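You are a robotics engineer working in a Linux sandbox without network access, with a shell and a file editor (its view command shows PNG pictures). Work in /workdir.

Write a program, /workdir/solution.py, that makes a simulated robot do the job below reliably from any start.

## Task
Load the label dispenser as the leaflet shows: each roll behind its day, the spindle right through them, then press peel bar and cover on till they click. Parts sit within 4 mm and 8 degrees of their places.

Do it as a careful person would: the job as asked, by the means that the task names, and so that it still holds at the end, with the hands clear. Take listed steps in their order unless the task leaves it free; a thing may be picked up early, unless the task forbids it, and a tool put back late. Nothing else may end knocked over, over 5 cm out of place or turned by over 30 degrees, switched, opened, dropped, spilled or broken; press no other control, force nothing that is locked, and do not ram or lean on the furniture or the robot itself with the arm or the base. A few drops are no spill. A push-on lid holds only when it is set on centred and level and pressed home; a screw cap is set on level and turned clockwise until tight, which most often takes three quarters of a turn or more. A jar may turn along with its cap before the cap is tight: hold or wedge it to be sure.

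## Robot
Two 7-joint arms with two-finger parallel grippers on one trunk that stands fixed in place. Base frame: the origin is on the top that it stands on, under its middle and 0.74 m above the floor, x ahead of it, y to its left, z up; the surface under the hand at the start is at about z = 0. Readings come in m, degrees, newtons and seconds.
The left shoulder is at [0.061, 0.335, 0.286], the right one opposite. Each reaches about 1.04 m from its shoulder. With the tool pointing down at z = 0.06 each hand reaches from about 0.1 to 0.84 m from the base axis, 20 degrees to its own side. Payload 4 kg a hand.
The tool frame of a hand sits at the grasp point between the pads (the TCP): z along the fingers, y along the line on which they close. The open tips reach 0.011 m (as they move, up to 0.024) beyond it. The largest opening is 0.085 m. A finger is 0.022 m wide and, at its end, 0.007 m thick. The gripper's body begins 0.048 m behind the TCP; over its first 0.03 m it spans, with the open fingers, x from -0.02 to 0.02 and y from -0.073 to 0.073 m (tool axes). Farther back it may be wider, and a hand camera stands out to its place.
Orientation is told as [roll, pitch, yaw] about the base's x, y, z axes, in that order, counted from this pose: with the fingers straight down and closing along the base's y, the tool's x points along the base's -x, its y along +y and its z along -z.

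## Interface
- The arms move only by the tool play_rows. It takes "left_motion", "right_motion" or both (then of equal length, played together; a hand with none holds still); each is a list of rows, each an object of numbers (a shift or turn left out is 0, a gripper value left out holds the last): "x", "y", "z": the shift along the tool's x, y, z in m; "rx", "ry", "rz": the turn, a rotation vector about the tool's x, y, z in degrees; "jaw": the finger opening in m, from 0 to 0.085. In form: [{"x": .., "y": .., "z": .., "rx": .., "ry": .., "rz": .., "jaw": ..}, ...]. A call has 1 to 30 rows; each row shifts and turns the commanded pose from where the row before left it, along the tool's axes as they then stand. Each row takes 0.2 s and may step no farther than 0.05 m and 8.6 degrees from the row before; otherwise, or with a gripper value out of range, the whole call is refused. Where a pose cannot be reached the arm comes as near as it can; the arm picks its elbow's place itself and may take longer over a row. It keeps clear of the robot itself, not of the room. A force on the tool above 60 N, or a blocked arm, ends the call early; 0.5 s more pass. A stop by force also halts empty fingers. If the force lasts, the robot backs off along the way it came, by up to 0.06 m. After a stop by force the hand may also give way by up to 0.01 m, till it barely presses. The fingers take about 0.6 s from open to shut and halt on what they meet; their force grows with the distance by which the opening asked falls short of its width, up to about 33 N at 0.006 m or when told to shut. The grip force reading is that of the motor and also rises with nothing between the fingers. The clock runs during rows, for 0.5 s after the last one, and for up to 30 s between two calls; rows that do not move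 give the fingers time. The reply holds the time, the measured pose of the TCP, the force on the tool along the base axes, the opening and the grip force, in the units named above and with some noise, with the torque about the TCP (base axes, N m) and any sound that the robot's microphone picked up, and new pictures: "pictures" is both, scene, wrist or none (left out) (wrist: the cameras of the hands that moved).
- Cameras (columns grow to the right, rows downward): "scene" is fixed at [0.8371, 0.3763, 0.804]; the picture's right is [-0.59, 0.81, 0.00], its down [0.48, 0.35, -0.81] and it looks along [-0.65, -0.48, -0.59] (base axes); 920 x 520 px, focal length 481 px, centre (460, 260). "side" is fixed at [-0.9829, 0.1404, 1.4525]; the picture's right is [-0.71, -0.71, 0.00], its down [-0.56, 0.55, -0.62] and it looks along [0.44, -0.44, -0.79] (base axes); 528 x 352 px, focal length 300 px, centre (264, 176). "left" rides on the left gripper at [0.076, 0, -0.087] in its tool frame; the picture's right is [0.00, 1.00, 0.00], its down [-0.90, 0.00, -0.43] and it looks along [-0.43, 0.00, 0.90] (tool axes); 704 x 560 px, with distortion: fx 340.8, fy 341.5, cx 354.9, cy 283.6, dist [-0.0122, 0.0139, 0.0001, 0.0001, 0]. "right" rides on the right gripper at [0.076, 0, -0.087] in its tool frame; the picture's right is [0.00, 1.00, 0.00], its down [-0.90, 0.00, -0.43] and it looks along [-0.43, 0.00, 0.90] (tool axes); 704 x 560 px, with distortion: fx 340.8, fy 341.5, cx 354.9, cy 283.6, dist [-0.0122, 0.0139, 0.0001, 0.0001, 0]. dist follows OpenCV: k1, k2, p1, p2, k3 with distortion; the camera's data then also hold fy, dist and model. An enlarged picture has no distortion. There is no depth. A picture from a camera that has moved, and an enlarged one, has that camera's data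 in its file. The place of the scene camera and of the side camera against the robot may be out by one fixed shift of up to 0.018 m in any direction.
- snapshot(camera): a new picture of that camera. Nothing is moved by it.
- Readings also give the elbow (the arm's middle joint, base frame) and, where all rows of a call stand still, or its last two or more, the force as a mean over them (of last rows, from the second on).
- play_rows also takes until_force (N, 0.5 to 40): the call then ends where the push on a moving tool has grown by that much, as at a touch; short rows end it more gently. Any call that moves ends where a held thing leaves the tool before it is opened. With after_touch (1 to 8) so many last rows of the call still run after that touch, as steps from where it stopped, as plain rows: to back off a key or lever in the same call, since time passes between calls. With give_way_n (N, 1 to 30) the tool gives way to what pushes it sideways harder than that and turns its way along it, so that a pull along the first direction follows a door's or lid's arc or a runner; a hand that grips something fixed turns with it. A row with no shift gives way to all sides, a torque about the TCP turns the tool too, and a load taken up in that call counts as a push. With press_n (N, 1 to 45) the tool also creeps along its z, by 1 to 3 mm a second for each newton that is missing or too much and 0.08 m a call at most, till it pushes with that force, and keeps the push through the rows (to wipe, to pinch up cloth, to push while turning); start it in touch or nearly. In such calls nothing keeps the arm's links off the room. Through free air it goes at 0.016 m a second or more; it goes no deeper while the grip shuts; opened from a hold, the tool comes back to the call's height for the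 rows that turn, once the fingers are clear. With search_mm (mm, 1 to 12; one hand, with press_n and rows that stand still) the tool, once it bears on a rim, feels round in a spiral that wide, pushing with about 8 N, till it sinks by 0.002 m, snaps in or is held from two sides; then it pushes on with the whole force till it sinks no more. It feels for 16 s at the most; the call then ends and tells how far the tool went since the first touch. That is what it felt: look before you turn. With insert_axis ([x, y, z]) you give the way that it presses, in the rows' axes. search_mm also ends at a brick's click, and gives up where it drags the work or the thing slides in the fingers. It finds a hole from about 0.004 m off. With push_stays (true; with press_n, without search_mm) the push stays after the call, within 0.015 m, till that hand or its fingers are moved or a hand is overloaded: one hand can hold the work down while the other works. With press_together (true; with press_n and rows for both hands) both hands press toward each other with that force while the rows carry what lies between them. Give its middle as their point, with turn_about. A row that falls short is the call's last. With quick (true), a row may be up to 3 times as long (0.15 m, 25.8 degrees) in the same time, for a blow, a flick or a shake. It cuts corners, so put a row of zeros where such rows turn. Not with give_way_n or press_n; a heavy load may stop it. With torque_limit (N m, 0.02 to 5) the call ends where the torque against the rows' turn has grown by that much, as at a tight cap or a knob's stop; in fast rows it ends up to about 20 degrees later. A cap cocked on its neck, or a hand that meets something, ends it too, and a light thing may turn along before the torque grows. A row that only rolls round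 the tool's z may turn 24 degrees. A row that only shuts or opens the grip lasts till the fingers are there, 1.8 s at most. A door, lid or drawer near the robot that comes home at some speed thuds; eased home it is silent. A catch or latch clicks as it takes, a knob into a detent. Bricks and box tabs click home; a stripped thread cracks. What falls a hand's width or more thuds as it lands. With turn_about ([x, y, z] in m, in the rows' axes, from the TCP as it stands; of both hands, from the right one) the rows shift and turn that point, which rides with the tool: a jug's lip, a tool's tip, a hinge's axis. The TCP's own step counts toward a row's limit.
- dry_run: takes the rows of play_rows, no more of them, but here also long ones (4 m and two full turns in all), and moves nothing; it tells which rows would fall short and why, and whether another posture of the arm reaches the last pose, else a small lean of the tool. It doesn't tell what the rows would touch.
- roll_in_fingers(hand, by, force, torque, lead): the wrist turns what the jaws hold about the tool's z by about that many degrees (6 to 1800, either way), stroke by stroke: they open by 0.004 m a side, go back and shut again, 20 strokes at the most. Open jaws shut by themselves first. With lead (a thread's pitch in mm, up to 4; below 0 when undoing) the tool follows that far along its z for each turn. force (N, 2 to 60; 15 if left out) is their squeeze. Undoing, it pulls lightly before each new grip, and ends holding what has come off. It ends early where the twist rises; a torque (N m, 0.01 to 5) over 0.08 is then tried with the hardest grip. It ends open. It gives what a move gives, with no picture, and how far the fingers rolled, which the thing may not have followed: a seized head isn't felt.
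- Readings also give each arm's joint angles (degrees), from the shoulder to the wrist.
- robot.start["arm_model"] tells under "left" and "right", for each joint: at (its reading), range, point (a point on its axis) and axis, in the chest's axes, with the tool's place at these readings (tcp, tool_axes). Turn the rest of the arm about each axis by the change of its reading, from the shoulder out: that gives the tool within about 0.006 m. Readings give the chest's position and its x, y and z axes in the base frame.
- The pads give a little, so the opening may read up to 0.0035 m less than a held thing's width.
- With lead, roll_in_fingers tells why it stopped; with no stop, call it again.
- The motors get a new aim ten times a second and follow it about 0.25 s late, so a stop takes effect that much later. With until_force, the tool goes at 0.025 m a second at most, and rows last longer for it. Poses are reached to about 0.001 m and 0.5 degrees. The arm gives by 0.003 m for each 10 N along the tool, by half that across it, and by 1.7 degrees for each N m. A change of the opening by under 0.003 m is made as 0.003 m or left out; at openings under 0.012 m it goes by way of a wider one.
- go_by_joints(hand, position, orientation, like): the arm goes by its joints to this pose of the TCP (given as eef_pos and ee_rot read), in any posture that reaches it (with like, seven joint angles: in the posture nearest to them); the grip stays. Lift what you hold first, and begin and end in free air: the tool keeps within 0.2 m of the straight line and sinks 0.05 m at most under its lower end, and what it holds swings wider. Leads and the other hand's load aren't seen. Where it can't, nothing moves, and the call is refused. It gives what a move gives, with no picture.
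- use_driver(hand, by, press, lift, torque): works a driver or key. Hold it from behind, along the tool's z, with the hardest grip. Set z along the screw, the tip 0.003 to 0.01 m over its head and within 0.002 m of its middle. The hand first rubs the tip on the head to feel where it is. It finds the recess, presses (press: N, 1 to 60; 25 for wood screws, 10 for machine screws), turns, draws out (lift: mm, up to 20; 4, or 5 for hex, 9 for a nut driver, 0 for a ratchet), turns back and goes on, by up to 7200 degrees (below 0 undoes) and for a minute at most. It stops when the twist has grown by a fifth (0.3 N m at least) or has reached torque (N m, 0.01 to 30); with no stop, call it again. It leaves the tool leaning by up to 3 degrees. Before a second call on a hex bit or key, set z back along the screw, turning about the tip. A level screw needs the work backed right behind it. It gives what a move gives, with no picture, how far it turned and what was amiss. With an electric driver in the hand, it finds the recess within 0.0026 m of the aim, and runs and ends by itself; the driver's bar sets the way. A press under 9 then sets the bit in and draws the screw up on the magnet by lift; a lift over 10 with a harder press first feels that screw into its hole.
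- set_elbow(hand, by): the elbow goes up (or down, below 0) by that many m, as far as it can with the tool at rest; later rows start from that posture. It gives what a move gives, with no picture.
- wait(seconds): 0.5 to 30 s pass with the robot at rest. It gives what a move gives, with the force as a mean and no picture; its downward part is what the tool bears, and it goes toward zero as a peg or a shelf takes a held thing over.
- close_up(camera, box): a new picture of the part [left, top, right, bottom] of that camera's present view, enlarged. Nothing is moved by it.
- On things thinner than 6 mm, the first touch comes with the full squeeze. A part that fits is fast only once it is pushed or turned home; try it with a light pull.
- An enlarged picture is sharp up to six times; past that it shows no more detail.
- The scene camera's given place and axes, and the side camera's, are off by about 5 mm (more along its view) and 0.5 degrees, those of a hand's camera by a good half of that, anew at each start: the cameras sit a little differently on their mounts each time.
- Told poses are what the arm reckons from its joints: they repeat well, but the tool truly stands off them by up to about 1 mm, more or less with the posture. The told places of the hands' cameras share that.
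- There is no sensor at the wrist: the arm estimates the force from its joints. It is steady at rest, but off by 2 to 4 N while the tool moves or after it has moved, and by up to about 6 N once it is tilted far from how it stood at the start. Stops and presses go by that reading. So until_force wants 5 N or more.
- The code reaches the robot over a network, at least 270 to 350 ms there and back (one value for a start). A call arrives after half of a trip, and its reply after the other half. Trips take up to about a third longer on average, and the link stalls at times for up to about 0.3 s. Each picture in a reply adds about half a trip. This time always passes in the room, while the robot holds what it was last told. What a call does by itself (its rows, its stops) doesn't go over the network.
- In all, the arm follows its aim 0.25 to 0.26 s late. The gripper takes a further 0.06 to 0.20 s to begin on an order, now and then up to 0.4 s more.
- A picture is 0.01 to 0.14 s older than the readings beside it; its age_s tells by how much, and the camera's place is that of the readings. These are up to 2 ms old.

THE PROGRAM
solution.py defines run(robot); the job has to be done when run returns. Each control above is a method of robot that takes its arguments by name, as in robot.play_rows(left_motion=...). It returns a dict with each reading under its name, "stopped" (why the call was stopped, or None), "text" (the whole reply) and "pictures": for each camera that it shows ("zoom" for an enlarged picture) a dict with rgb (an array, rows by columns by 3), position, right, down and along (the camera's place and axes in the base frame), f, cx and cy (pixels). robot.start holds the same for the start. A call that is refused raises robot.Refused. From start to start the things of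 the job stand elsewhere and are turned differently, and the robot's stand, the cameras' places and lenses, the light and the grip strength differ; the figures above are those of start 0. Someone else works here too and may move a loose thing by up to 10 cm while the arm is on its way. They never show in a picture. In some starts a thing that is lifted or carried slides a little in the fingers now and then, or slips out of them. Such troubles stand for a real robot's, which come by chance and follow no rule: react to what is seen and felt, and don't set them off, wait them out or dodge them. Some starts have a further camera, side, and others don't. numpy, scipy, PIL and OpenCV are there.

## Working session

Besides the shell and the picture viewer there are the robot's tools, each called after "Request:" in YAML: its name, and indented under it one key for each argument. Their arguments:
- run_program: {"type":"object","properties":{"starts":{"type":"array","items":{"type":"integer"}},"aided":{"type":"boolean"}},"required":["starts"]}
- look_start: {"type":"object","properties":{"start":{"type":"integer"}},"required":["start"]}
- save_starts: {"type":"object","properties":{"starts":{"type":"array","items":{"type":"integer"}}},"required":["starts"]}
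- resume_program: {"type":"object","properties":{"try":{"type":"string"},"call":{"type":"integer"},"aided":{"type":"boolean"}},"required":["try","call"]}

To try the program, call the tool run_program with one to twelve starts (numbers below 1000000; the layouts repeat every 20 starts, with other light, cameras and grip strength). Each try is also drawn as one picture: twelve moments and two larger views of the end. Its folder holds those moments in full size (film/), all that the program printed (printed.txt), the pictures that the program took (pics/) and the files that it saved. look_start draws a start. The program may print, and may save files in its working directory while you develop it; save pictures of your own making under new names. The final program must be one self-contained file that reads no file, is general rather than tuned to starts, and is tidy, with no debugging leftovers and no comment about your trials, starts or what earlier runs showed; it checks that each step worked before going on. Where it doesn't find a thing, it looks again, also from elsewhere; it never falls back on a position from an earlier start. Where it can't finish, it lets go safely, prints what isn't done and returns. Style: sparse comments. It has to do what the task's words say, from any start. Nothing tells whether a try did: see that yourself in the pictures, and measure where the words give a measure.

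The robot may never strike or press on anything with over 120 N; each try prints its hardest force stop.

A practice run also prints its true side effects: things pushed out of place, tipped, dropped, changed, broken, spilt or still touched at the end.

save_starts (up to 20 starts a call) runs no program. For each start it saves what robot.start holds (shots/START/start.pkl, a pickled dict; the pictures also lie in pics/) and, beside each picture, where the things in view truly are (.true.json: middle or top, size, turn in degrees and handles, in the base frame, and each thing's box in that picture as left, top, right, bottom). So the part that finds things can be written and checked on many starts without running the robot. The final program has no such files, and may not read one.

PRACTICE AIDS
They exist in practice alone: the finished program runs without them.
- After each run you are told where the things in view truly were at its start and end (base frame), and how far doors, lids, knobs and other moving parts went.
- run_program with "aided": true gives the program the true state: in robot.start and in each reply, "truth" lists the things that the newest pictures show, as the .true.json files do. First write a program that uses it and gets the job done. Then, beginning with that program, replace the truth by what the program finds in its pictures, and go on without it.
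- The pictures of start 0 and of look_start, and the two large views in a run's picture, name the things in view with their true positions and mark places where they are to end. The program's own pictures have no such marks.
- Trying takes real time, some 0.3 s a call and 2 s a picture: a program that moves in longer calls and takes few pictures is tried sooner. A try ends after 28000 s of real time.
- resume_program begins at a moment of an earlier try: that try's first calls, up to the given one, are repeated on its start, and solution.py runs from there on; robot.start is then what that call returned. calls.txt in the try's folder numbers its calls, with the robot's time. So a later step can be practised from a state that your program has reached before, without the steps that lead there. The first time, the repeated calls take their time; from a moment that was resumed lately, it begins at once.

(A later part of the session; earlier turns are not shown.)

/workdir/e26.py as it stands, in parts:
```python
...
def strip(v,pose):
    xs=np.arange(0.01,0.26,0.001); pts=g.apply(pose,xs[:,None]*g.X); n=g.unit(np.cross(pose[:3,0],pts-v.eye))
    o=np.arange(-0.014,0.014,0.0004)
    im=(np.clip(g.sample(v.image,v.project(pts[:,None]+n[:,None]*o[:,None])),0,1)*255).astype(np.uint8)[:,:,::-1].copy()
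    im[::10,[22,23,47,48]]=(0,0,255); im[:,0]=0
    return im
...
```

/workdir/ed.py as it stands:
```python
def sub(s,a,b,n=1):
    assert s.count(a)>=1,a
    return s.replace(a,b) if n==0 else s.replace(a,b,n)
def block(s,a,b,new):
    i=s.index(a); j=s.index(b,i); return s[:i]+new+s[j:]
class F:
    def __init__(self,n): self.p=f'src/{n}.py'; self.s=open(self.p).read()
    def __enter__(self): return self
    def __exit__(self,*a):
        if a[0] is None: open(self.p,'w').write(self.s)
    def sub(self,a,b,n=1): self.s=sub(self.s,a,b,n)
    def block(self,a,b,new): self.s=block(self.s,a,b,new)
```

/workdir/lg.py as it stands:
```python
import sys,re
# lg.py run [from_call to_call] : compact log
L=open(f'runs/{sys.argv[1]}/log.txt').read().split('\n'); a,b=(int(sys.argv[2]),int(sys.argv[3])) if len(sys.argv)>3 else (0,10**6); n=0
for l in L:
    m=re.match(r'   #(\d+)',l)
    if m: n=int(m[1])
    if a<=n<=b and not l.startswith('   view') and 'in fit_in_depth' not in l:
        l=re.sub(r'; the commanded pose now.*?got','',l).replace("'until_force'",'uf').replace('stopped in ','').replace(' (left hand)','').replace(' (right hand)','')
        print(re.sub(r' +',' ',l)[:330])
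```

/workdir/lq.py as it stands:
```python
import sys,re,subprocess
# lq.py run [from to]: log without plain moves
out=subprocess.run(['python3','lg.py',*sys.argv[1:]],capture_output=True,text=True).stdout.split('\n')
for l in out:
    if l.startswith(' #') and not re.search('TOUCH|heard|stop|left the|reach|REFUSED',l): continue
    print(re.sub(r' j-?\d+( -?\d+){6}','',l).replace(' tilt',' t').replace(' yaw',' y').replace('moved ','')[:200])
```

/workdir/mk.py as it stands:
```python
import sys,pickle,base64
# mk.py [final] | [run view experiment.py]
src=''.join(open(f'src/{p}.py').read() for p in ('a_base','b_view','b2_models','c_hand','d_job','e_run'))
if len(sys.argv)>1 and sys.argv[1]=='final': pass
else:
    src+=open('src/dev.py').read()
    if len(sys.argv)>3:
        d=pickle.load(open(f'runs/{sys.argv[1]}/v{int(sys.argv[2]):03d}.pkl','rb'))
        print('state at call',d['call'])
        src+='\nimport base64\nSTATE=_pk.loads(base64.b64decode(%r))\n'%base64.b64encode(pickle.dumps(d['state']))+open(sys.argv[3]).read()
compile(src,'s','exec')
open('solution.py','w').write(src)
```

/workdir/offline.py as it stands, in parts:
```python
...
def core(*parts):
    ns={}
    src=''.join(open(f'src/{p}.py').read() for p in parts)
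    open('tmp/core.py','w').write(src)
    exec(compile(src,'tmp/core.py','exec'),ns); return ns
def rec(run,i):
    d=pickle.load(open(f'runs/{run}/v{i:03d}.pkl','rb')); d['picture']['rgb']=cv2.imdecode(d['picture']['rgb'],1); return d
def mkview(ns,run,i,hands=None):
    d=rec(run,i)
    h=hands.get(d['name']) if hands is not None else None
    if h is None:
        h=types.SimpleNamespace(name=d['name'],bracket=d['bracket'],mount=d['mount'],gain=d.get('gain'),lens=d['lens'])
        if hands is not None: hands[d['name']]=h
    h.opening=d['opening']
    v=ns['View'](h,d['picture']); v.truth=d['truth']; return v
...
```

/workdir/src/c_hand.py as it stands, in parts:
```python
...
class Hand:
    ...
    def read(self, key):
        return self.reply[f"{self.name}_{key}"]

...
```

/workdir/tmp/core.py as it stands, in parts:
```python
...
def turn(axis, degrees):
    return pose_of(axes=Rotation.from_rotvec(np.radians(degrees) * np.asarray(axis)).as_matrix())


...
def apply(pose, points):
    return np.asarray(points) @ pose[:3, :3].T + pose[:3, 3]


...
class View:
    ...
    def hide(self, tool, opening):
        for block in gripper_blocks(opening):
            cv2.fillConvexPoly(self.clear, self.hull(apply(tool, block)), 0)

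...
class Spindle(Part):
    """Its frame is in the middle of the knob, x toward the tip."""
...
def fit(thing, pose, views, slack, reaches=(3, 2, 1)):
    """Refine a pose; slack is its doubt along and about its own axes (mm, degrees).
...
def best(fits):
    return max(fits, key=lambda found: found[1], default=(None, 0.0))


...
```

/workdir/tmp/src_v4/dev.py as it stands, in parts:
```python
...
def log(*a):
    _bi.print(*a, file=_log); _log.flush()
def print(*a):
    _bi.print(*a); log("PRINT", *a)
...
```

```bash
cd /workdir && python3 lq.py 046_start83 | cut -c1-170; cat > tmp/t4.py <<'E'
from offline import *
import sys,re,time
ns=core('a_base','b_view','b2_models')
globals().update(ns)
for run in sorted(glob.glob('runs/04[24]_*')):
  for m in re.finditer(r'spindle in line_up v\[(\d+),.*',open(run+'/log.txt').read()):
    first=int(m.group(1)); r=run[5:]
    vs=[mkview(ns,r,i) for i in range(first,first+4)]
    st=rec(r,first)['state']; h=st['hands']['right']
    for v in vs: v.hide(h['aim'],0.0192)
    held=h['aim']@h['holds']; s=Spindle(); t=time.time()
    out=[fit(s,held@turn(Z,a)@turn(Y,b),vs,(1.5,1.5,2,0,6,0.7),re_) for re_ in ((25,12,6,3,2),(4,3,2)) for a,b in ((0,0),(0,1.5),(0,-1.5),(0.7,0),(-0.7,0))]
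    b=best(out); tip=lambda p: apply(p,s.tip*X)*1000
    print(r,' '.join('%.2f(%.1f)'%(q,np.linalg.norm(tip(p)-tip(b[0]))) for p,q in out),round(time.time()-t,1))
E
python3 tmp/t4.py
```

```text
fit peel bar in inspect v[1]: [ 238.3 -283.8 20.8] y -89.90 t 2.14 q=0.00 [0. 0. 0. 0. 0. 0.]
fit peel bar in inspect v[1, 2]: [ 269.3 -273.7 4.6] y -88.53 t 2.40 rolled 0 q=0.53
fit peel bar in inspect v[1, 2]: [ 268.7 -275.3 4.5] y -88.92 t 0.06 rolled 90 q=0.91
fit peel bar in grasp v[3]: [ 270.8 -274. 5.2] y -88.78 t -0.01 q=0.98 [-1.3 2.1 0.7 0. 0. 0.1]
 #12 t=582 l [ 270.4 -304.8 31.3] [0.1, 0.1, 91.3] {uf: 7} F[-2.3, 0.2, 0.5] w21.9 row 5: TOUCH
 #13 t=583 l [ 270.6 -304.5 31.5] [0.2, 0.1, 91.3] {uf: 7} F[-2.9, -1.3, 0.1] w21.9 row 1: TOUCH
PRINT peel bar: the fingers met something
fit dispenser in see_dispenser v[4]: [256. 25.6 8. ] y -89.87 t 0.00 q=0.72 [-0.1 0.4 0. 0. 0. -0. ]
fit peel bar in inspect v[5]: [ 259.5 -274.6 4.2] y -91.06 t 0.40 q=0.54 [-0.9 6.9 -0.3 0. -0.4 -2.1]
fit peel bar in inspect v[5, 6]: [ 260.9 -275.2 4.4] y -91.36 t -0.28 rolled 0 q=0.56
fit peel bar in inspect v[5, 6]: [ 260.3 -274.9 4.9] y -91.28 t 0.04 rolled 90 q=0.92
fit peel bar in grasp v[7]: [ 261.9 -273.5 5.2] y -91.13 t 0.01 q=0.98 [-1.5 1.5 0.3 -0. -0. 0.2]
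fit peel bar in grasp v[8]: [ 261.9 -273.4 5.6] y -91.16 t 0.02 q=0.98 [-0.1 0. 0.4 0. -0. -0. ]
fit peel bar in check_hold v[9]: [380. -14.9 243.7] y 0.49 t -0.28 slid [ 0.3 -0.6 0.7 0. -0. 0.6]
fit peel bar in grasp v[10]: [380.8 -18.6 243.5] y -179.65 t 0.42 q=0.98 [-1.4 2.4 0.8 -0. 0. -0.1]
fit peel bar in grasp v[11]: [380.9 -18.9 244. ] y -179.67 t 0.43 q=0.94 [-0. -0.1 0.6 -0. 0. -0. ]
fit peel bar in check_hold v[12]: [227.1 26.3 51.2] y -90.12 t -0.14 slid [-0. 0.1 -2.1 -0. 0. 0.1]
fit dispenser in check_dispenser v[12]: [256. 26.2 7.9] y -89.88 t 0.00 q=0.74 [-0.6 -0.1 -0.1 0. 0. -0. ]
 #60 t=701 r [226.5 2.9 39.2] [0.3, 1.2, -89.9] {uf: 30} F[1.3, 0.1, 2.2] w12.0 row 10: TOUCH
 #62 t=706 r [226.7 3. 38.9] [0.2, 1.0, -89.8] {uf: 40} F[1.1, -1.0, 1.2] w12.0 row 12: TOUCH
 #69 t=721 r [226.8 26.9 53.9] [0.2, 0.3, -90.0] {uf: 40} F[0.8, 1.5, 3.9] w0.0 row 19: TOUCH
PRINT peel bar: it does not click
fit dispenser in see_dispenser v[13]: [256. 25.5 8.3] y -89.85 t 0.00 q=0.72 [0.7 0.1 0.3 0. 0. 0. ]
fit peel bar in inspect v[14]: [226.8 26.2 21.6] y -89.85 t -0.03 q=0.86 [-0.1 0.3 -1.3 -0. 0. 0. ]
fit peel bar in inspect v[14, 15]: [226.2 26.4 20.9] y -89.82 t 0.08 rolled 0 q=0.92
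fit peel bar in inspect v[14, 15]: [227.1 26.2 22.3] y -89.89 t -0.05 rolled 90 q=0.70
fit peel bar in grasp v[16]: [226.7 27.1 23.1] y -89.85 t -0.06 q=0.98 [-0.7 0.5 2.1 -0. 0.1 -0. ]
fit peel bar in grasp v[17]: [226.5 27.2 24.1] y -89.87 t -0.06 q=0.98 [-0.1 -0.2 1.1 0. -0. -0. ]
fit peel bar in check_hold v[18]: [380.4 13. 257.6] y -179.98 t 0.03 slid [ 0.3 0.1 0.4 -0. -0. 0.1]
fit peel bar in grasp v[19]: [380. 17. 258.7] y -179.96 t 0.22 q=0.83 [ 0.9 -1.7 1.9 -0. 0. 0.2]
fit peel bar in grasp v[20]: [380. 17. 258.9] y -179.95 t 0.20 q=0.73 [ 0. 0.1 -0. 0. 0. -0. ]
fit peel bar in check_hold v[21]: [226.1 26.6 50.1] y -89.34 t 0.43 slid [-2.9 -0.2 -2.9 0. 0. 0.5]
fit dispenser in check_dispenser v[21]: [257.5 26.8 8.3] y -89.76 t 0.00 q=1.00 [-1.3 1.4 0.1 0. 0. 0.1]
 #113 t=822 l [227. 51.4 37.1] [0.1, 0.5, 90.0] {uf: 30} F[-1.2, 3.7, 2.1] w12.0 heard: snap | row 11: TOUCH
fit dispenser in see_dispenser v[22]: [257.9 27.3 7.8] y -89.67 t 0.00 q=0.90 [-0.4 0.4 -0.2 0. 0. 0.1]
fit peel bar in sits v[22]: [228.1 27.3 22.2] y -89.68 t 0.33 q=0.97 [-0.2 -0.3 -0.6 -0. -0.3 -0. ]
fit cover in inspect v[23]: [ 409.3 -282.2 36.1] y -90.29 t -0.04 q=1.00 [-0.5 -0.3 1. -0. 0. 0.1]
fit cover in inspect v[23, 24]: [ 409.2 -283.2 34.2] y -90.50 t 1.28 rolled 0 q=1.00
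fit cover in grasp v[25]: [ 409.3 -282.3 36.2] y -90.29 t 0.01 q=1.00 [-0.9 0.1 1.9 -0. -0. 0.2]
fit cover in grasp v[26]: [ 408.9 -282.1 35.7] y -90.36 t 0.03 q=1.00 [-0.2 -0.4 -0.5 0. -0. -0.1]
fit cover in check_hold v[27]: [284.3 27.3 106.9] y -89.44 t -0.36 slid [ 0. 0.1 -0.4 0. 0. 0.1]
fit dispenser in check_dispenser v[27]: [255.6 26.4 8. ] y -89.51 t 0.00 q=0.78 [ 0.9 -2.3 0.3 0. 0. 0.2]
 #140 t=873 r [282.2 26.9 68.7] [-0.1, 0.4, -89.7] {uf: 30} F[1.0, 0.5, 4.1] w62.7 heard: snap | row 12: TOUCH
fit dispenser in see_dispenser v[28]: [255.8 25.8 7.9] y -89.86 t 0.00 q=0.71 [ 0.6 0.3 -0.1 0. 0. -0.3]
fit cover in sits v[28]: [281.8 26.1 74.9] y -89.62 t 0.33 q=0.93 [-0.3 -0.3 -0.4 -0. -0.3 0.2]
cpu 27 s


042_start52 0.91(0.2) 0.91(0.2) 0.91(0.2) 0.91(0.2) 0.88(0.1) 0.91(0.2) 0.91(0.2) 0.92(0.0) 0.91(0.2) 0.90(0.1) 3.8
042_start52 0.90(0.1) 0.90(0.1) 0.90(0.1) 0.91(0.0) 0.90(0.2) 0.90(0.1) 0.90(0.1) 0.90(0.1) 0.91(0.0) 0.90(0.3) 4.0
042_start54 0.80(0.0) 0.80(0.1) 0.80(0.0) 0.80(0.1) 0.80(0.1) 0.79(0.1) 0.80(0.0) 0.79(0.3) 0.79(0.1) 0.79(0.1) 4.0
042_start57 0.87(0.0) 0.87(0.0) 0.88(0.0) 0.88(0.1) 0.88(0.1) 0.78(4.4) 0.77(5.3) 0.61(9.7) 0.61(9.5) 0.68(9.2) 4.2
042_start57 0.85(0.0) 0.85(0.0) 0.85(0.0) 0.85(0.1) 0.84(0.1) 0.84(0.0) 0.85(0.0) 0.84(0.0) 0.85(0.1) 0.84(0.1) 4.1
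042_start59 0.80(0.1) 0.80(0.1) 0.81(0.2) 0.84(0.0) 0.80(0.3) 0.80(0.1) 0.80(0.1) 0.81(0.2) 0.83(0.0) 0.80(0.3) 3.7
042_start60 0.88(0.0) 0.88(0.1) 0.88(0.0) 0.88(0.1) 0.88(0.0) 0.88(0.0) 0.88(0.0) 0.88(0.0) 0.88(0.1) 0.88(0.1) 3.7
042_start64 0.90(0.1) 0.90(0.1) 0.90(0.1) 0.90(0.0) 0.91(0.2) 0.91(0.0) 0.90(0.0) 0.92(0.0) 0.90(0.0) 0.92(0.1) 3.7
042_start72 0.87(0.1) 0.88(0.1) 0.87(0.1) 0.87(0.2) 0.88(0.0) 0.88(0.1) 0.88(0.1) 0.88(0.1) 0.87(0.2) 0.88(0.0) 4.0
042_start76 0.90(0.0) 0.90(0.0) 0.89(0.0) 0.90(0.1) 0.89(0.1) 0.89(0.0) 0.90(0.0) 0.89(0.0) 0.89(0.2) 0.90(0.1) 3.7
042_start78 0.91(0.0) 0.91(0.0) 0.91(0.0) 0.91(0.1) 0.91(0.1) 0.91(0.0) 0.91(0.0) 0.91(0.0) 0.91(0.1) 0.91(0.1) 3.8
044_start80 0.78(0.1) 0.80(0.1) 0.81(0.1) 0.80(0.2) 0.81(0.0) 0.80(0.1) 0.81(0.1) 0.81(0.1) 0.80(0.3) 0.81(0.0) 3.9
044_start81 0.88(0.0) 0.88(0.0) 0.88(0.0) 0.88(0.1) 0.88(0.0) 0.88(0.0) 0.88(0.0) 0.88(0.0) 0.88(0.1) 0.88(0.1) 3.9
044_start82 0.86(0.0) 0.86(0.0) 0.86(0.0) 0.85(0.2) 0.86(0.1) 0.86(0.0) 0.86(0.0) 0.86(0.0) 0.85(0.2) 0.86(0.1) 3.8
044_start83 0.82(0.2) 0.82(0.1) 0.82(0.2) 0.83(0.0) 0.82(0.3) 0.82(0.2) 0.82(0.2) 0.82(0.2) 0.83(0.0) 0.82(0.3) 3.0
044_start85 0.90(0.1) 0.90(0.1) 0.90(0.1) 0.90(0.1) 0.90(0.2) 0.90(0.1) 0.90(0.1) 0.90(0.1) 0.90(0.1) 0.90(0.0) 3.0
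044_start86 0.89(0.1) 0.89(0.1) 0.89(0.1) 0.90(0.0) 0.87(0.2) 0.89(0.1) 0.89(0.1) 0.89(0.1) 0.90(0.0) 0.87(0.2) 3.8
044_start87 0.80(0.3) 0.80(0.3) 0.80(0.3) 0.77(0.5) 0.80(0.0) 0.79(0.3) 0.80(0.3) 0.77(0.3) 0.80(0.4) 0.80(0.0) 3.8
044_start89 0.92(0.0) 0.92(0.0) 0.92(0.0) 0.92(0.1) 0.92(0.1) 0.88(1.7) 0.85(1.2) 0.89(0.8) 0.92(0.1) 0.79(5.3) 3.9
044_start89 0.90(0.1) 0.90(0.1) 0.90(0.1) 0.91(0.0) 0.90(0.2) 0.90(0.1) 0.90(0.1) 0.90(0.1) 0.91(0.0) 0.90(0.2) 3.9
044_start93 0.84(0.1) 0.84(0.1) 0.84(0.1) 0.84(0.0) 0.83(0.1) 0.83(0.1) 0.82(0.1) 0.83(0.1) 0.83(0.0) 0.84(0.2) 3.8
044_start95 0.88(0.0) 0.88(0.0) 0.88(0.0) 0.86(0.1) 0.86(0.1) 0.88(0.0) 0.87(0.0) 0.87(0.1) 0.87(0.1) 0.87(0.2) 4.2
```

```bash
cd /workdir && cat > tmp/p.py <<'E'
from ed import F
with F('d_job') as f:
    f.sub('''            held, quality = fit(spindle, held, views, (1.5, 1.5, 2, 0, 6, 0.7), (25, 12, 6, 3, 2))
''','''            starts = [held @ turn(Z, yaw) @ turn(Y, tilt) for yaw, tilt in ((0, 0), (0, 1.5), (0, -1.5), (0.7, 0), (-0.7, 0))]
            held, quality = best(fit(spindle, start, views, (1.5, 1.5, 2, 0, 6, 0.7), (25, 12, 6, 3, 2)) for start in starts)
''')
E
python3 tmp/p.py; python3 mk.py; cat > chk.py <<'E'
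import sys,glob,re
# chk.py NNN: per try: snaps, troubles, low qualities
for d in sorted(glob.glob(f'runs/{sys.argv[1]}_*')):
    t=open(d+'/log.txt').read()
    sounds=re.findall(r'heard: ([a-z, ]+)',t)
    print(d[5:],[s.strip() for s in sounds],'touches',t.count('TOUCH'),re.findall(r'cpu \d+',t),re.findall(r'PRINT (.*)',t))
E
```

```text
(no output)
```

Request:
run_program:
  starts: [104,108,110,111,112,114,116,117,118,119,123,135]

```text
start 104: the program ran to its end; ended at 662 s after 323 calls; force stops 0; side effects: none; picture: runs/047_start104/film.png
truly, at the start (base frame, m): label dispenser middle [0.274, 0.133, 0.032], turned 149.0 degrees; monday label roll middle [0.245, 0.399, 0.034], turned -2.0 degrees; tuesday label roll middle [0.328, 0.312, 0.034], turned -2.0 degrees; wednesday label roll middle [0.334, 0.48, 0.034], turned -2.0 degrees; thursday label roll middle [0.243, 0.343, 0.034], turned -2.0 degrees; friday label roll middle [0.332, 0.424, 0.034], turned -2.0 degrees; saturday label roll middle [0.247, 0.455, 0.034], turned -2.0 degrees; sunday label roll middle [0.33, 0.368, 0.034], turned -2.0 degrees; roll spindle middle [0.308, -0.197, 0.021], turned -179.0 degrees; peel bar middle [0.343, -0.194, 0.023], turned -89.0 degrees; dispenser cover middle [0.41, -0.193, 0.025], turned -89.0 degrees; label dispenser leaflet middle [0.579, 0.061, 0.133], turned -95.0 degrees; parts rest middle [0.368, -0.194, 0.01], turned -89.0 degrees; roll board middle [0.288, 0.398, 0.007], turned -92.0 degrees
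truly, at the end (base frame, m): label dispenser middle [0.257, 0.126, 0.032], turned -90.0 degrees; monday label roll middle [0.284, 0.215, 0.035], turned 0.0 degrees; tuesday label roll middle [0.284, 0.185, 0.035], turned 180.0 degrees; wednesday label roll middle [0.284, 0.155, 0.035], turned 0.0 degrees; thursday label roll middle [0.284, 0.126, 0.035], turned 0.0 degrees; friday label roll middle [0.284, 0.095, 0.035], turned 180.0 degrees; saturday label roll middle [0.284, 0.065, 0.036], turned 0.0 degrees; sunday label roll middle [0.284, 0.035, 0.035], turned 180.0 degrees; roll spindle middle [0.284, 0.112, 0.034], turned 180.0 degrees; peel bar middle [0.228, 0.126, 0.023], turned -90.0 degrees; dispenser cover middle [0.284, 0.126, 0.065], turned -90.0 degrees; green t-shirt middle [0.392, -0.578, 0.044], its own corners (two of the hem, then the upper outer ends) [[0.297, -0.587, 0.005], [0.402, -0.558, 0.002], [0.311, -0.707, 0.012], [0.322, -0.518, 0.001]], the middle of its top edge [0.503, -0.61, 0.005], 12% lying open; roll board middle [0.29, 0.398, 0.007], turned -92.0 degrees; parts rest middle [0.368, -0.194, 0.01], turned -89.0 degrees
truly, parts that move: brown delivery carton back bottom flap turns from 90 (shut) to 0 (open) degrees: 0 at the start, 0 to 0 on the way, 0 at the end; brown delivery carton left bottom flap turns from 90 (shut) to 0 (open) degrees: 0 at the start, 0 to 0 on the way, 0 at the end

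start 108: the program ran to its end; ended at 650 s after 319 calls; force stops 0; side effects: none; picture: runs/047_start108/film.png
truly, at the start (base frame, m): label dispenser middle [0.296, -0.018, 0.032], turned 153.0 degrees; monday label roll middle [0.256, 0.244, 0.034], turned 2.0 degrees; tuesday label roll middle [0.345, 0.163, 0.034], turned 2.0 degrees; wednesday label roll middle [0.339, 0.33, 0.034], turned 2.0 degrees; thursday label roll middle [0.258, 0.188, 0.034], turned 2.0 degrees; friday label roll middle [0.341, 0.274, 0.034], turned 2.0 degrees; saturday label roll middle [0.254, 0.3, 0.034], turned 2.0 degrees; sunday label roll middle [0.343, 0.219, 0.034], turned 2.0 degrees; roll spindle middle [0.303, -0.38, 0.021], turned -175.0 degrees; peel bar middle [0.337, -0.374, 0.023], turned -85.0 degrees; dispenser cover middle [0.404, -0.368, 0.025], turned -85.0 degrees; label dispenser leaflet middle [0.555, 0.033, 0.133], turned -93.0 degrees; roll board middle [0.299, 0.245, 0.007], turned -88.0 degrees; parts rest middle [0.362, -0.372, 0.01], turned -85.0 degrees
truly, at the end (base frame, m): label dispenser middle [0.255, -0.033, 0.032], turned -90.0 degrees; monday label roll middle [0.282, 0.057, 0.036], turned 0.0 degrees; tuesday label roll middle [0.282, 0.027, 0.035], turned 180.0 degrees; wednesday label roll middle [0.282, -0.003, 0.035], turned 180.0 degrees; thursday label roll middle [0.282, -0.033, 0.035], turned 0.0 degrees; friday label roll middle [0.282, -0.063, 0.035], turned 180.0 degrees; saturday label roll middle [0.282, -0.093, 0.036], turned 0.0 degrees; sunday label roll middle [0.282, -0.124, 0.035], turned 180.0 degrees; roll spindle middle [0.282, -0.047, 0.034], turned 180.0 degrees; peel bar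 middle [0.226, -0.033, 0.023], turned -90.0 degrees; dispenser cover middle [0.282, -0.033, 0.065], turned -90.0 degrees; parts rest middle [0.362, -0.372, 0.01], turned -85.0 degrees; green t-shirt middle [0.392, -0.728, 0.044], its own corners (two of the hem, then the upper outer ends) [[0.297, -0.737, 0.005], [0.402, -0.708, 0.002], [0.311, -0.857, 0.012], [0.322, -0.668, 0.001]], the middle of its top edge [0.503, -0.76, 0.005], 12% lying open; roll board middle [0.3, 0.245, 0.007], turned -88.0 degrees; end bung middle [0.395, 0.457, -0.165], turned -180.0 degrees
truly, parts that move: brown delivery carton back wall turns from 90 (shut) to 0 (open) degrees: 178 at the start, 178 to 178 on the way, 178 at the end; brown delivery carton back bottom flap turns from 90 (shut) to 0 (open) degrees: 0 at the start, 0 to 0 on the way, 0 at the end; brown delivery carton left wall turns from 90 (shut) to 0 (open) degrees: 2 at the start, 2 to 2 on the way, 2 at the end

start 110: the program ran to its end; ended at 614 s after 314 calls; force stops 0; side effects: none; picture: runs/047_start110/film.png
truly, at the start (base frame, m): label dispenser middle [0.265, 0.054, 0.032], turned -5.0 degrees; monday label roll middle [0.247, 0.314, 0.034], turned -13.0 degrees; tuesday label roll middle [0.312, 0.213, 0.034], turned -13.0 degrees; wednesday label roll middle [0.35, 0.377, 0.034], turned -13.0 degrees; thursday label roll middle [0.235, 0.259, 0.034], turned -13.0 degrees; friday label roll middle [0.337, 0.322, 0.034], turned -13.0 degrees; saturday label roll middle [0.26, 0.368, 0.034], turned -13.0 degrees; sunday label roll middle [0.325, 0.268, 0.034], turned -13.0 degrees; roll spindle middle [0.308, -0.286, 0.021], turned -177.0 degrees; peel bar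 middle [0.342, -0.282, 0.023], turned -87.0 degrees; dispenser cover middle [0.409, -0.278, 0.025], turned -87.0 degrees; label dispenser leaflet middle [0.573, -0.028, 0.133], turned -91.0 degrees; parts rest middle [0.367, -0.28, 0.01], turned -87.0 degrees; roll board middle [0.289, 0.304, 0.007], turned -103.0 degrees
truly, at the end (base frame, m): label dispenser middle [0.255, 0.03, 0.032], turned -90.0 degrees; monday label roll middle [0.282, 0.121, 0.036], turned 0.0 degrees; tuesday label roll middle [0.282, 0.091, 0.035], turned 180.0 degrees; wednesday label roll middle [0.282, 0.061, 0.035], turned 180.0 degrees; thursday label roll middle [0.282, 0.031, 0.036], turned 0.0 degrees; friday label roll middle [0.282, 0.001, 0.035], turned 180.0 degrees; saturday label roll middle [0.282, -0.029, 0.036], turned 0.0 degrees; sunday label roll middle [0.282, -0.06, 0.035], turned 180.0 degrees; roll spindle middle [0.283, 0.016, 0.034], turned 180.0 degrees; peel bar middle [0.226, 0.03, 0.023], turned -90.0 degrees; dispenser cover middle [0.282, 0.03, 0.065], turned -90.0 degrees; green t-shirt middle [0.392, -0.678, 0.044], its own corners (two of the hem, then the upper outer ends) [[0.297, -0.687, 0.005], [0.402, -0.658, 0.002], [0.311, -0.807, 0.012], [0.322, -0.618, 0.001]], the middle of its top edge [0.503, -0.71, 0.005], 12% lying open; parts rest middle [0.367, -0.28, 0.01], turned -87.0 degrees; roll board middle [0.289, 0.304, 0.007], turned -103.0 degrees; rinse pipe middle [0.52, 0.4, -0.155], turned -90.0 degrees

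start 111: the program ran to its end; ended at 640 s after 324 calls; force stops 0; side effects: none; picture: runs/047_start111/film.png
truly, at the start (base frame, m): label dispenser middle [0.28, 0.052, 0.032], turned 109.0 degrees; monday label roll middle [0.239, 0.313, 0.034], turned 1.0 degrees; tuesday label roll middle [0.327, 0.23, 0.034], turned 1.0 degrees; wednesday label roll middle [0.323, 0.398, 0.034], turned 1.0 degrees; thursday label roll middle [0.24, 0.257, 0.034], turned 1.0 degrees; friday label roll middle [0.324, 0.342, 0.034], turned 1.0 degrees; saturday label roll middle [0.238, 0.369, 0.034], turned 1.0 degrees; sunday label roll middle [0.325, 0.286, 0.034], turned 1.0 degrees; roll spindle middle [0.309, -0.288, 0.021], turned -177.0 degrees; peel bar middle [0.344, -0.284, 0.023], turned -87.0 degrees; dispenser cover middle [0.429, -0.374, 0.024], turned 91.0 degrees; label dispenser leaflet middle [0.584, -0.01, 0.133], turned -90.0 degrees; roll board middle [0.282, 0.314, 0.007], turned -89.0 degrees; parts rest middle [0.369, -0.283, 0.01], turned -87.0 degrees
truly, at the end (base frame, m): label dispenser middle [0.257, 0.031, 0.032], turned -90.0 degrees; monday label roll middle [0.284, 0.122, 0.036], turned 0.0 degrees; tuesday label roll middle [0.284, 0.092, 0.035], turned 180.0 degrees; wednesday label roll middle [0.284, 0.062, 0.035], turned 180.0 degrees; thursday label roll middle [0.284, 0.032, 0.036], turned 0.0 degrees; friday label roll middle [0.284, 0.002, 0.035], turned 180.0 degrees; saturday label roll middle [0.285, -0.028, 0.036], turned 0.0 degrees; sunday label roll middle [0.285, -0.058, 0.035], turned 180.0 degrees; roll spindle middle [0.285, 0.017, 0.034], turned -180.0 degrees; peel bar middle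 [0.228, 0.031, 0.023], turned -90.0 degrees; dispenser cover middle [0.284, 0.031, 0.065], turned 90.0 degrees; green t-shirt middle [0.392, -0.677, 0.044], its own corners (two of the hem, then the upper outer ends) [[0.297, -0.687, 0.005], [0.402, -0.658, 0.002], [0.312, -0.807, 0.012], [0.322, -0.617, 0.001]], the middle of its top edge [0.503, -0.71, 0.005], 12% lying open; parts rest middle [0.369, -0.283, 0.01], turned -87.0 degrees; roll board middle [0.281, 0.314, 0.007], turned -89.0 degrees; rinse pipe middle [0.52, 0.4, -0.155], turned -90.0 degrees

start 112: the program ran to its end; ended at 647 s after 314 calls; force stops 0; side effects: none; picture: runs/047_start112/film.png
truly, at the start (base frame, m): label dispenser middle [0.274, 0.101, 0.032], turned 120.0 degrees; monday label roll middle [0.247, 0.36, 0.034], turned 0.0 degrees; tuesday label roll middle [0.333, 0.276, 0.034], turned 0.0 degrees; wednesday label roll middle [0.333, 0.444, 0.034], turned 0.0 degrees; thursday label roll middle [0.247, 0.304, 0.034], turned 0.0 degrees; friday label roll middle [0.333, 0.388, 0.034], turned 0.0 degrees; saturday label roll middle [0.247, 0.416, 0.034], turned 0.0 degrees; sunday label roll middle [0.333, 0.332, 0.034], turned 0.0 degrees; roll spindle middle [0.314, -0.202, 0.021], turned 180.0 degrees; peel bar middle [0.348, -0.2, 0.023], turned -90.0 degrees; dispenser cover middle [0.415, -0.2, 0.025], turned -90.0 degrees; label dispenser leaflet middle [0.582, 0.04, 0.133], turned -90.0 degrees; parts rest middle [0.373, -0.2, 0.01], turned -90.0 degrees; roll board middle [0.29, 0.36, 0.007], turned -90.0 degrees
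truly, at the end (base frame, m): label dispenser middle [0.256, 0.09, 0.032], turned -90.0 degrees; monday label roll middle [0.283, 0.178, 0.036], turned 0.0 degrees; tuesday label roll middle [0.283, 0.149, 0.035], turned 179.0 degrees; wednesday label roll middle [0.283, 0.119, 0.035], turned 179.0 degrees; thursday label roll middle [0.283, 0.089, 0.036], turned 0.0 degrees; friday label roll middle [0.282, 0.059, 0.035], turned 179.0 degrees; saturday label roll middle [0.282, 0.028, 0.036], turned 0.0 degrees; sunday label roll middle [0.282, -0.001, 0.035], turned 179.0 degrees; roll spindle middle [0.282, 0.076, 0.034], turned 180.0 degrees; peel bar middle [0.227, 0.09, 0.023], turned -90.0 degrees; dispenser cover middle [0.283, 0.089, 0.065], turned -90.0 degrees; green t-shirt middle [0.392, -0.628, 0.044], its own corners (two of the hem, then the upper outer ends) [[0.297, -0.637, 0.005], [0.402, -0.608, 0.002], [0.311, -0.757, 0.012], [0.322, -0.568, 0.001]], the middle of its top edge [0.503, -0.66, 0.005], 12% lying open; roll board middle [0.29, 0.36, 0.007], turned -90.0 degrees; parts rest middle [0.373, -0.2, 0.01], turned -90.0 degrees
truly, parts that move: brown delivery carton back wall turns from 90 (shut) to 0 (open) degrees: 178 at the start, 178 to 178 on the way, 178 at the end; brown delivery carton back top flap turns from 90 (shut) to 0 (open) degrees: 0 at the start, 0 to 0 on the way, 0 at the end; brown delivery carton left wall turns from 90 (shut) to 0 (open) degrees: 2 at the start, 2 to 2 on the way, 2 at the end; brown delivery carton left top flap turns from 90 (shut) to 0 (open) degrees: 0 at the start, 0 to 0 on the way, 0 at the end

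start 114: the program ran to its end; ended at 628 s after 315 calls; force stops 0; side effects: none; picture: runs/047_start114/film.png
truly, at the start (base frame, m): label dispenser middle [0.259, 0.054, 0.032], turned -97.0 degrees; monday label roll middle [0.253, 0.312, 0.034], turned 4.0 degrees; tuesday label roll middle [0.345, 0.234, 0.034], turned 4.0 degrees; wednesday label roll middle [0.333, 0.402, 0.034], turned 4.0 degrees; thursday label roll middle [0.257, 0.256, 0.034], turned 4.0 degrees; friday label roll middle [0.337, 0.346, 0.034], turned 4.0 degrees; saturday label roll middle [0.249, 0.368, 0.034], turned 4.0 degrees; sunday label roll middle [0.341, 0.29, 0.034], turned 4.0 degrees; roll spindle middle [0.304, -0.284, 0.021], turned -174.0 degrees; peel bar middle [0.337, -0.279, 0.023], turned -84.0 degrees; dispenser cover middle [0.404, -0.272, 0.025], turned -84.0 degrees; label dispenser leaflet middle [0.541, 0.125, 0.133], turned -91.0 degrees; parts rest middle [0.362, -0.276, 0.01], turned -84.0 degrees; roll board middle [0.296, 0.315, 0.007], turned -86.0 degrees; rinse pipe middle [0.52, 0.4, -0.155], turned -90.0 degrees
truly, at the end (base frame, m): label dispenser middle [0.256, 0.03, 0.032], turned -91.0 degrees; monday label roll middle [0.284, 0.121, 0.036], turned -1.0 degrees; tuesday label roll middle [0.283, 0.09, 0.035], turned 179.0 degrees; wednesday label roll middle [0.283, 0.061, 0.035], turned 179.0 degrees; thursday label roll middle [0.283, 0.031, 0.036], turned -1.0 degrees; friday label roll middle [0.282, 0.0, 0.035], turned 179.0 degrees; saturday label roll middle [0.282, -0.03, 0.036], turned -1.0 degrees; sunday label roll middle [0.282, -0.06, 0.035], turned 179.0 degrees; roll spindle middle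 [0.283, 0.016, 0.034], turned 179.0 degrees; peel bar middle [0.227, 0.03, 0.023], turned -91.0 degrees; dispenser cover middle [0.283, 0.03, 0.065], turned -91.0 degrees; green t-shirt middle [0.392, -0.678, 0.044], its own corners (two of the hem, then the upper outer ends) [[0.297, -0.687, 0.005], [0.402, -0.658, 0.002], [0.311, -0.807, 0.012], [0.322, -0.618, 0.001]], the middle of its top edge [0.503, -0.71, 0.005], 12% lying open; parts rest middle [0.362, -0.276, 0.01], turned -84.0 degrees; roll board middle [0.295, 0.315, 0.007], turned -86.0 degrees; label dispenser leaflet middle [0.541, 0.125, 0.133], turned -91.0 degrees; rinse pipe middle [0.52, 0.4, -0.155], turned -90.0 degrees

start 116: the program ran to its end; ended at 671 s after 339 calls; force stops 0; side effects: none; picture: runs/047_start116/film.png
truly, at the start (base frame, m): label dispenser middle [0.251, -0.065, 0.032], turned -103.0 degrees; monday label roll middle [0.246, 0.214, 0.034], turned 2.0 degrees; tuesday label roll middle [0.335, 0.133, 0.034], turned 2.0 degrees; wednesday label roll middle [0.329, 0.301, 0.034], turned 2.0 degrees; thursday label roll middle [0.248, 0.158, 0.034], turned 2.0 degrees; friday label roll middle [0.331, 0.245, 0.034], turned 2.0 degrees; saturday label roll middle [0.244, 0.27, 0.034], turned 2.0 degrees; sunday label roll middle [0.333, 0.189, 0.034], turned 2.0 degrees; roll spindle middle [0.309, -0.399, 0.021], turned 178.0 degrees; peel bar middle [0.344, -0.398, 0.023], turned -92.0 degrees; dispenser cover middle [0.411, -0.4, 0.025], turned -92.0 degrees; label dispenser leaflet middle [0.542, 0.0, 0.133], turned -102.0 degrees; parts rest middle [0.369, -0.398, 0.01], turned -92.0 degrees; roll board middle [0.289, 0.215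, 0.007], turned -88.0 degrees
truly, at the end (base frame, m): label dispenser middle [0.256, -0.064, 0.032], turned -90.0 degrees; monday label roll middle [0.283, 0.025, 0.036], turned 0.0 degrees; tuesday label roll middle [0.283, -0.004, 0.035], turned 179.0 degrees; wednesday label roll middle [0.283, -0.034, 0.035], turned 179.0 degrees; thursday label roll middle [0.283, -0.065, 0.035], turned 179.0 degrees; friday label roll middle [0.283, -0.095, 0.035], turned 179.0 degrees; saturday label roll middle [0.282, -0.125, 0.035], turned 0.0 degrees; sunday label roll middle [0.282, -0.155, 0.035], turned 179.0 degrees; roll spindle middle [0.283, -0.078, 0.034], turned 180.0 degrees; peel bar middle [0.227, -0.064, 0.023], turned -91.0 degrees; dispenser cover middle [0.283, -0.064, 0.065], turned -91.0 degrees; parts rest middle [0.369, -0.398, 0.01], turned -92.0 degrees; roll board middle [0.289, 0.215, 0.007], turned -88.0 degrees; green t-shirt middle [0.392, -0.778, 0.044], its own corners (two of the hem, then the upper outer ends) [[0.297, -0.787, 0.005], [0.402, -0.758, 0.002], [0.311, -0.907, 0.012], [0.322, -0.718, 0.001]], the middle of its top edge [0.503, -0.81, 0.005], 12% lying open
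truly, parts that move: brown delivery carton back wall turns from 90 (shut) to 0 (open) degrees: 178 at the start, 178 to 178 on the way, 178 at the end; brown delivery carton back bottom flap turns from 90 (shut) to 0 (open) degrees: 0 at the start, 0 to 0 on the way, 0 at the end; brown delivery carton left bottom flap turns from 90 (shut) to 0 (open) degrees: 0 at the start, 0 to 0 on the way, 0 at the end

start 117: the program ran to its end; ended at 654 s after 332 calls; force stops 0; side effects: none; picture: runs/047_start117/film.png
truly, at the start (base frame, m): label dispenser middle [0.268, -0.011, 0.032], turned 7.0 degrees; monday label roll middle [0.236, 0.3, 0.034], turned 4.0 degrees; tuesday label roll middle [0.328, 0.222, 0.034], turned 4.0 degrees; wednesday label roll middle [0.317, 0.389, 0.034], turned 4.0 degrees; thursday label roll middle [0.24, 0.244, 0.034], turned 4.0 degrees; friday label roll middle [0.32, 0.333, 0.034], turned 4.0 degrees; saturday label roll middle [0.233, 0.356, 0.034], turned 4.0 degrees; sunday label roll middle [0.324, 0.278, 0.034], turned 4.0 degrees; roll spindle middle [0.307, -0.264, 0.021], turned -178.0 degrees; peel bar middle [0.341, -0.26, 0.023], turned -88.0 degrees; dispenser cover middle [0.408, -0.258, 0.025], turned -88.0 degrees; label dispenser leaflet middle [0.574, 0.042, 0.133], turned -93.0 degrees; parts rest middle [0.366, -0.26, 0.01], turned -88.0 degrees; roll board middle [0.279, 0.303, 0.007], turned -86.0 degrees; rinse pipe middle [0.52, 0.4, -0.155], turned -90.0 degrees
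truly, at the end (base frame, m): label dispenser middle [0.256, 0.028, 0.032], turned -90.0 degrees; monday label roll middle [0.283, 0.119, 0.036], turned 0.0 degrees; tuesday label roll middle [0.283, 0.089, 0.035], turned 180.0 degrees; wednesday label roll middle [0.283, 0.059, 0.035], turned 180.0 degrees; thursday label roll middle [0.283, 0.029, 0.036], turned 0.0 degrees; friday label roll middle [0.283, -0.001, 0.035], turned 180.0 degrees; saturday label roll middle [0.283, -0.031, 0.035], turned 0.0 degrees; sunday label roll middle [0.283, -0.061, 0.035], turned 180.0 degrees; roll spindle middle [0.283, 0.014, 0.034], turned 180.0 degrees; peel bar middle [0.227, 0.028, 0.023], turned -90.0 degrees; dispenser cover middle [0.283, 0.028, 0.065], turned -90.0 degrees; green t-shirt middle [0.392, -0.678, 0.044], its own corners (two of the hem, then the upper outer ends) [[0.297, -0.687, 0.005], [0.402, -0.658, 0.002], [0.311, -0.807, 0.012], [0.322, -0.618, 0.001]], the middle of its top edge [0.503, -0.71, 0.005], 12% lying open; parts rest middle [0.366, -0.26, 0.01], turned -88.0 degrees; roll board middle [0.278, 0.303, 0.007], turned -86.0 degrees; rinse pipe middle [0.52, 0.4, -0.155], turned -90.0 degrees
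truly, parts that move: brown delivery carton back bottom flap turns from 90 (shut) to 0 (open) degrees: 0 at the start, 0 to 0 on the way, 0 at the end; brown delivery carton left bottom flap turns from 90 (shut) to 0 (open) degrees: 0 at the start, 0 to 0 on the way, 0 at the end
cover: it slipped out of the fingers

start 118: the program ran to its end; ended at 654 s after 313 calls; force stops 0; side effects: none; picture: runs/047_start118/film.png
truly, at the start (base frame, m): label dispenser middle [0.257, 0.055, 0.032], turned -136.0 degrees; monday label roll middle [0.244, 0.306, 0.034], turned 1.0 degrees; tuesday label roll middle [0.332, 0.224, 0.034], turned 1.0 degrees; wednesday label roll middle [0.329, 0.392, 0.034], turned 1.0 degrees; thursday label roll middle [0.245, 0.25, 0.034], turned 1.0 degrees; friday label roll middle [0.33, 0.336, 0.034], turned 1.0 degrees; saturday label roll middle [0.244, 0.362, 0.034], turned 1.0 degrees; sunday label roll middle [0.331, 0.28, 0.034], turned 1.0 degrees; roll spindle middle [0.316, -0.272, 0.021], turned 180.0 degrees; peel bar middle [0.35, -0.27, 0.023], turned -90.0 degrees; dispenser cover middle [0.417, -0.27, 0.025], turned -90.0 degrees; parts rest middle [0.375, -0.27, 0.01], turned -90.0 degrees; label dispenser leaflet middle [0.571, 0.118, 0.133], turned -97.0 degrees; roll board middle [0.287, 0.307, 0.007], turned -89.0 degrees
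truly, at the end (base frame, m): label dispenser middle [0.255, 0.031, 0.032], turned -90.0 degrees; monday label roll middle [0.282, 0.122, 0.036], turned 0.0 degrees; tuesday label roll middle [0.282, 0.092, 0.035], turned 180.0 degrees; wednesday label roll middle [0.282, 0.062, 0.035], turned -180.0 degrees; thursday label roll middle [0.282, 0.032, 0.036], turned 0.0 degrees; friday label roll middle [0.283, 0.002, 0.035], turned 180.0 degrees; saturday label roll middle [0.283, -0.028, 0.035], turned 0.0 degrees; sunday label roll middle [0.283, -0.058, 0.035], turned 180.0 degrees; roll spindle middle [0.283, 0.017, 0.034], turned -180.0 degrees; peel bar middle [0.226, 0.031, 0.023], turned -90.0 degrees; dispenser cover middle [0.282, 0.031, 0.065], turned -90.0 degrees; green t-shirt middle [0.392, -0.677, 0.044], its own corners (two of the hem, then the upper outer ends) [[0.297, -0.687, 0.005], [0.402, -0.658, 0.002], [0.312, -0.807, 0.012], [0.322, -0.617, 0.001]], the middle of its top edge [0.503, -0.71, 0.005], 12% lying open; parts rest middle [0.375, -0.27, 0.01], turned -90.0 degrees; roll board middle [0.287, 0.307, 0.007], turned -89.0 degrees; label dispenser leaflet middle [0.571, 0.118, 0.133], turned -97.0 degrees
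truly, parts that move: brown delivery carton back wall turns from 90 (shut) to 0 (open) degrees: 178 at the start, 178 to 178 on the way, 178 at the end; brown delivery carton back bottom flap turns from 90 (shut) to 0 (open) degrees: 0 at the start, 0 to 0 on the way, 0 at the end; brown delivery carton left wall turns from 90 (shut) to 0 (open) degrees: 2 at the start, 2 to 2 on the way, 2 at the end; brown delivery carton left bottom flap turns from 90 (shut) to 0 (open) degrees: 0 at the start, 0 to 0 on the way, 0 at the end

start 119: the program ran to its end; ended at 676 s after 332 calls; force stops 0; side effects: none; picture: runs/047_start119/film.png
truly, at the start (base frame, m): label dispenser middle [0.277, -0.017, 0.032], turned -123.0 degrees; monday label roll middle [0.25, 0.269, 0.034], turned -2.0 degrees; tuesday label roll middle [0.333, 0.182, 0.034], turned -2.0 degrees; wednesday label roll middle [0.339, 0.35, 0.034], turned -2.0 degrees; thursday label roll middle [0.248, 0.213, 0.034], turned -2.0 degrees; friday label roll middle [0.337, 0.294, 0.034], turned -2.0 degrees; saturday label roll middle [0.252, 0.325, 0.034], turned -2.0 degrees; sunday label roll middle [0.335, 0.238, 0.034], turned -2.0 degrees; roll spindle middle [0.316, -0.322, 0.021], turned 180.0 degrees; peel bar middle [0.35, -0.32, 0.023], turned -90.0 degrees; dispenser cover middle [0.417, -0.32, 0.025], turned -90.0 degrees; parts rest middle [0.375, -0.32, 0.01], turned -90.0 degrees; label dispenser leaflet middle [0.576, 0.068, 0.133], turned -94.0 degrees; roll board middle [0.293, 0.268, 0.007], turned -92.0 degrees
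truly, at the end (base frame, m): label dispenser middle [0.256, -0.013, 0.032], turned -90.0 degrees; monday label roll middle [0.283, 0.076, 0.036], turned 0.0 degrees; tuesday label roll middle [0.283, 0.046, 0.035], turned 180.0 degrees; wednesday label roll middle [0.283, 0.015, 0.035], turned 180.0 degrees; thursday label roll middle [0.283, -0.014, 0.036], turned 0.0 degrees; friday label roll middle [0.282, -0.044, 0.035], turned 180.0 degrees; saturday label roll middle [0.282, -0.074, 0.035], turned 0.0 degrees; sunday label roll middle [0.282, -0.104, 0.035], turned 180.0 degrees; roll spindle middle [0.283, -0.028, 0.034], turned 180.0 degrees; peel bar middle [0.227, -0.013, 0.023], turned -90.0 degrees; dispenser cover middle [0.283, -0.014, 0.065], turned -90.0 degrees; parts rest middle [0.375, -0.32, 0.01], turned -90.0 degrees; roll board middle [0.293, 0.268, 0.007], turned -92.0 degrees; green t-shirt middle [0.392, -0.728, 0.044], its own corners (two of the hem, then the upper outer ends) [[0.297, -0.737, 0.005], [0.402, -0.708, 0.002], [0.311, -0.857, 0.012], [0.322, -0.668, 0.001]], the middle of its top edge [0.503, -0.76, 0.005], 12% lying open; label dispenser leaflet middle [0.576, 0.068, 0.133], turned -94.0 degrees; end bung middle [0.395, 0.457, -0.165], turned -180.0 degrees
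dispenser: it has been moved

start 123: the program ran to its end; ended at 644 s after 318 calls; force stops 0; side effects: none; picture: runs/047_start123/film.png
truly, at the start (base frame, m): label dispenser middle [0.285, 0.023, 0.032], turned 128.0 degrees; monday label roll middle [0.248, 0.315, 0.034], turned -3.0 degrees; tuesday label roll middle [0.33, 0.227, 0.034], turned -3.0 degrees; wednesday label roll middle [0.338, 0.395, 0.034], turned -3.0 degrees; thursday label roll middle [0.246, 0.259, 0.034], turned -3.0 degrees; friday label roll middle [0.336, 0.339, 0.034], turned -3.0 degrees; saturday label roll middle [0.251, 0.371, 0.034], turned -3.0 degrees; sunday label roll middle [0.333, 0.283, 0.034], turned -3.0 degrees; roll spindle middle [0.308, -0.284, 0.021], turned 180.0 degrees; peel bar middle [0.342, -0.282, 0.023], turned -90.0 degrees; dispenser cover middle [0.409, -0.283, 0.025], turned -90.0 degrees; label dispenser leaflet middle [0.576, 0.057, 0.133], turned -90.0 degrees; roll board middle [0.291, 0.313, 0.007], turned -93.0 degrees; parts rest middle [0.367, -0.282, 0.01], turned -90.0 degrees
truly, at the end (base frame, m): label dispenser middle [0.256, 0.027, 0.032], turned -90.0 degrees; monday label roll middle [0.283, 0.117, 0.035], turned 0.0 degrees; tuesday label roll middle [0.283, 0.088, 0.035], turned 0.0 degrees; wednesday label roll middle [0.283, 0.058, 0.035], turned 180.0 degrees; thursday label roll middle [0.283, 0.028, 0.035], turned 0.0 degrees; friday label roll middle [0.283, -0.003, 0.035], turned 180.0 degrees; saturday label roll middle [0.282, -0.033, 0.036], turned 0.0 degrees; sunday label roll middle [0.282, -0.063, 0.035], turned 180.0 degrees; roll spindle middle [0.283, 0.013, 0.034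], turned 180.0 degrees; peel bar middle [0.227, 0.027, 0.023], turned -90.0 degrees; dispenser cover middle [0.283, 0.027, 0.065], turned -90.0 degrees; green t-shirt middle [0.392, -0.677, 0.044], its own corners (two of the hem, then the upper outer ends) [[0.297, -0.687, 0.005], [0.402, -0.658, 0.002], [0.312, -0.807, 0.012], [0.322, -0.617, 0.001]], the middle of its top edge [0.503, -0.71, 0.005], 12% lying open; parts rest middle [0.367, -0.282, 0.01], turned -90.0 degrees; roll board middle [0.291, 0.313, 0.007], turned -93.0 degrees
truly, parts that move: brown delivery carton back bottom flap turns from 90 (shut) to 0 (open) degrees: 0 at the start, 0 to 0 on the way, 0 at the end; brown delivery carton left bottom flap turns from 90 (shut) to 0 (open) degrees: 0 at the start, 0 to 0 on the way, 0 at the end

start 135: the program ran to its end; ended at 714 s after 339 calls; force stops 0; side effects: none; picture: runs/047_start135/film.png
truly, at the start (base frame, m): label dispenser middle [0.276, 0.034, 0.032], turned 103.0 degrees; monday label roll middle [0.248, 0.312, 0.034], turned 1.0 degrees; tuesday label roll middle [0.336, 0.23, 0.034], turned 1.0 degrees; wednesday label roll middle [0.333, 0.398, 0.034], turned 1.0 degrees; thursday label roll middle [0.249, 0.256, 0.034], turned 1.0 degrees; friday label roll middle [0.334, 0.342, 0.034], turned 1.0 degrees; saturday label roll middle [0.247, 0.368, 0.034], turned 1.0 degrees; sunday label roll middle [0.335, 0.286, 0.034], turned 1.0 degrees; roll spindle middle [0.306, -0.305, 0.021], turned 178.0 degrees; peel bar middle [0.341, -0.304, 0.023], turned -92.0 degrees; dispenser cover middle [0.399, -0.318, 0.025], turned 92.0 degrees; label dispenser leaflet middle [0.574, 0.018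, 0.133], turned -91.0 degrees; parts rest middle [0.366, -0.305, 0.01], turned -92.0 degrees; roll board middle [0.291, 0.313, 0.007], turned -89.0 degrees
truly, at the end (base frame, m): label dispenser middle [0.256, 0.03, 0.032], turned -90.0 degrees; monday label roll middle [0.284, 0.12, 0.036], turned 0.0 degrees; tuesday label roll middle [0.284, 0.091, 0.035], turned 179.0 degrees; wednesday label roll middle [0.283, 0.06, 0.035], turned 179.0 degrees; thursday label roll middle [0.283, 0.031, 0.035], turned 0.0 degrees; friday label roll middle [0.283, 0.0, 0.035], turned 179.0 degrees; saturday label roll middle [0.283, -0.029, 0.036], turned 0.0 degrees; sunday label roll middle [0.283, -0.06, 0.035], turned 0.0 degrees; roll spindle middle [0.283, 0.016, 0.034], turned 180.0 degrees; peel bar middle [0.227, 0.03, 0.023], turned -91.0 degrees; dispenser cover middle [0.283, 0.03, 0.065], turned 90.0 degrees; parts rest middle [0.366, -0.305, 0.01], turned -92.0 degrees; green t-shirt middle [0.392, -0.677, 0.044], its own corners (two of the hem, then the upper outer ends) [[0.297, -0.687, 0.005], [0.402, -0.658, 0.002], [0.312, -0.807, 0.012], [0.322, -0.617, 0.001]], the middle of its top edge [0.503, -0.71, 0.005], 12% lying open; roll board middle [0.292, 0.313, 0.007], turned -89.0 degrees; rinse pipe middle [0.52, 0.4, -0.155], turned -90.0 degrees
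truly, parts that move: brown delivery carton back wall turns from 90 (shut) to 0 (open) degrees: 178 at the start, 178 to 178 on the way, 178 at the end; brown delivery carton back top flap turns from 90 (shut) to 0 (open) degrees: 0 at the start, 0 to 0 on the way, 0 at the end; brown delivery carton left wall turns from 90 (shut) to 0 (open) degrees: 2 at the start, 2 to 2 on the way, 2 at the end; brown delivery carton left top flap turns from 90 (shut) to 0 (open) degrees: 0 at the start, 0 to 0 on the way, 0 at the end
Tuesday roll: it does not go down into its bay
```

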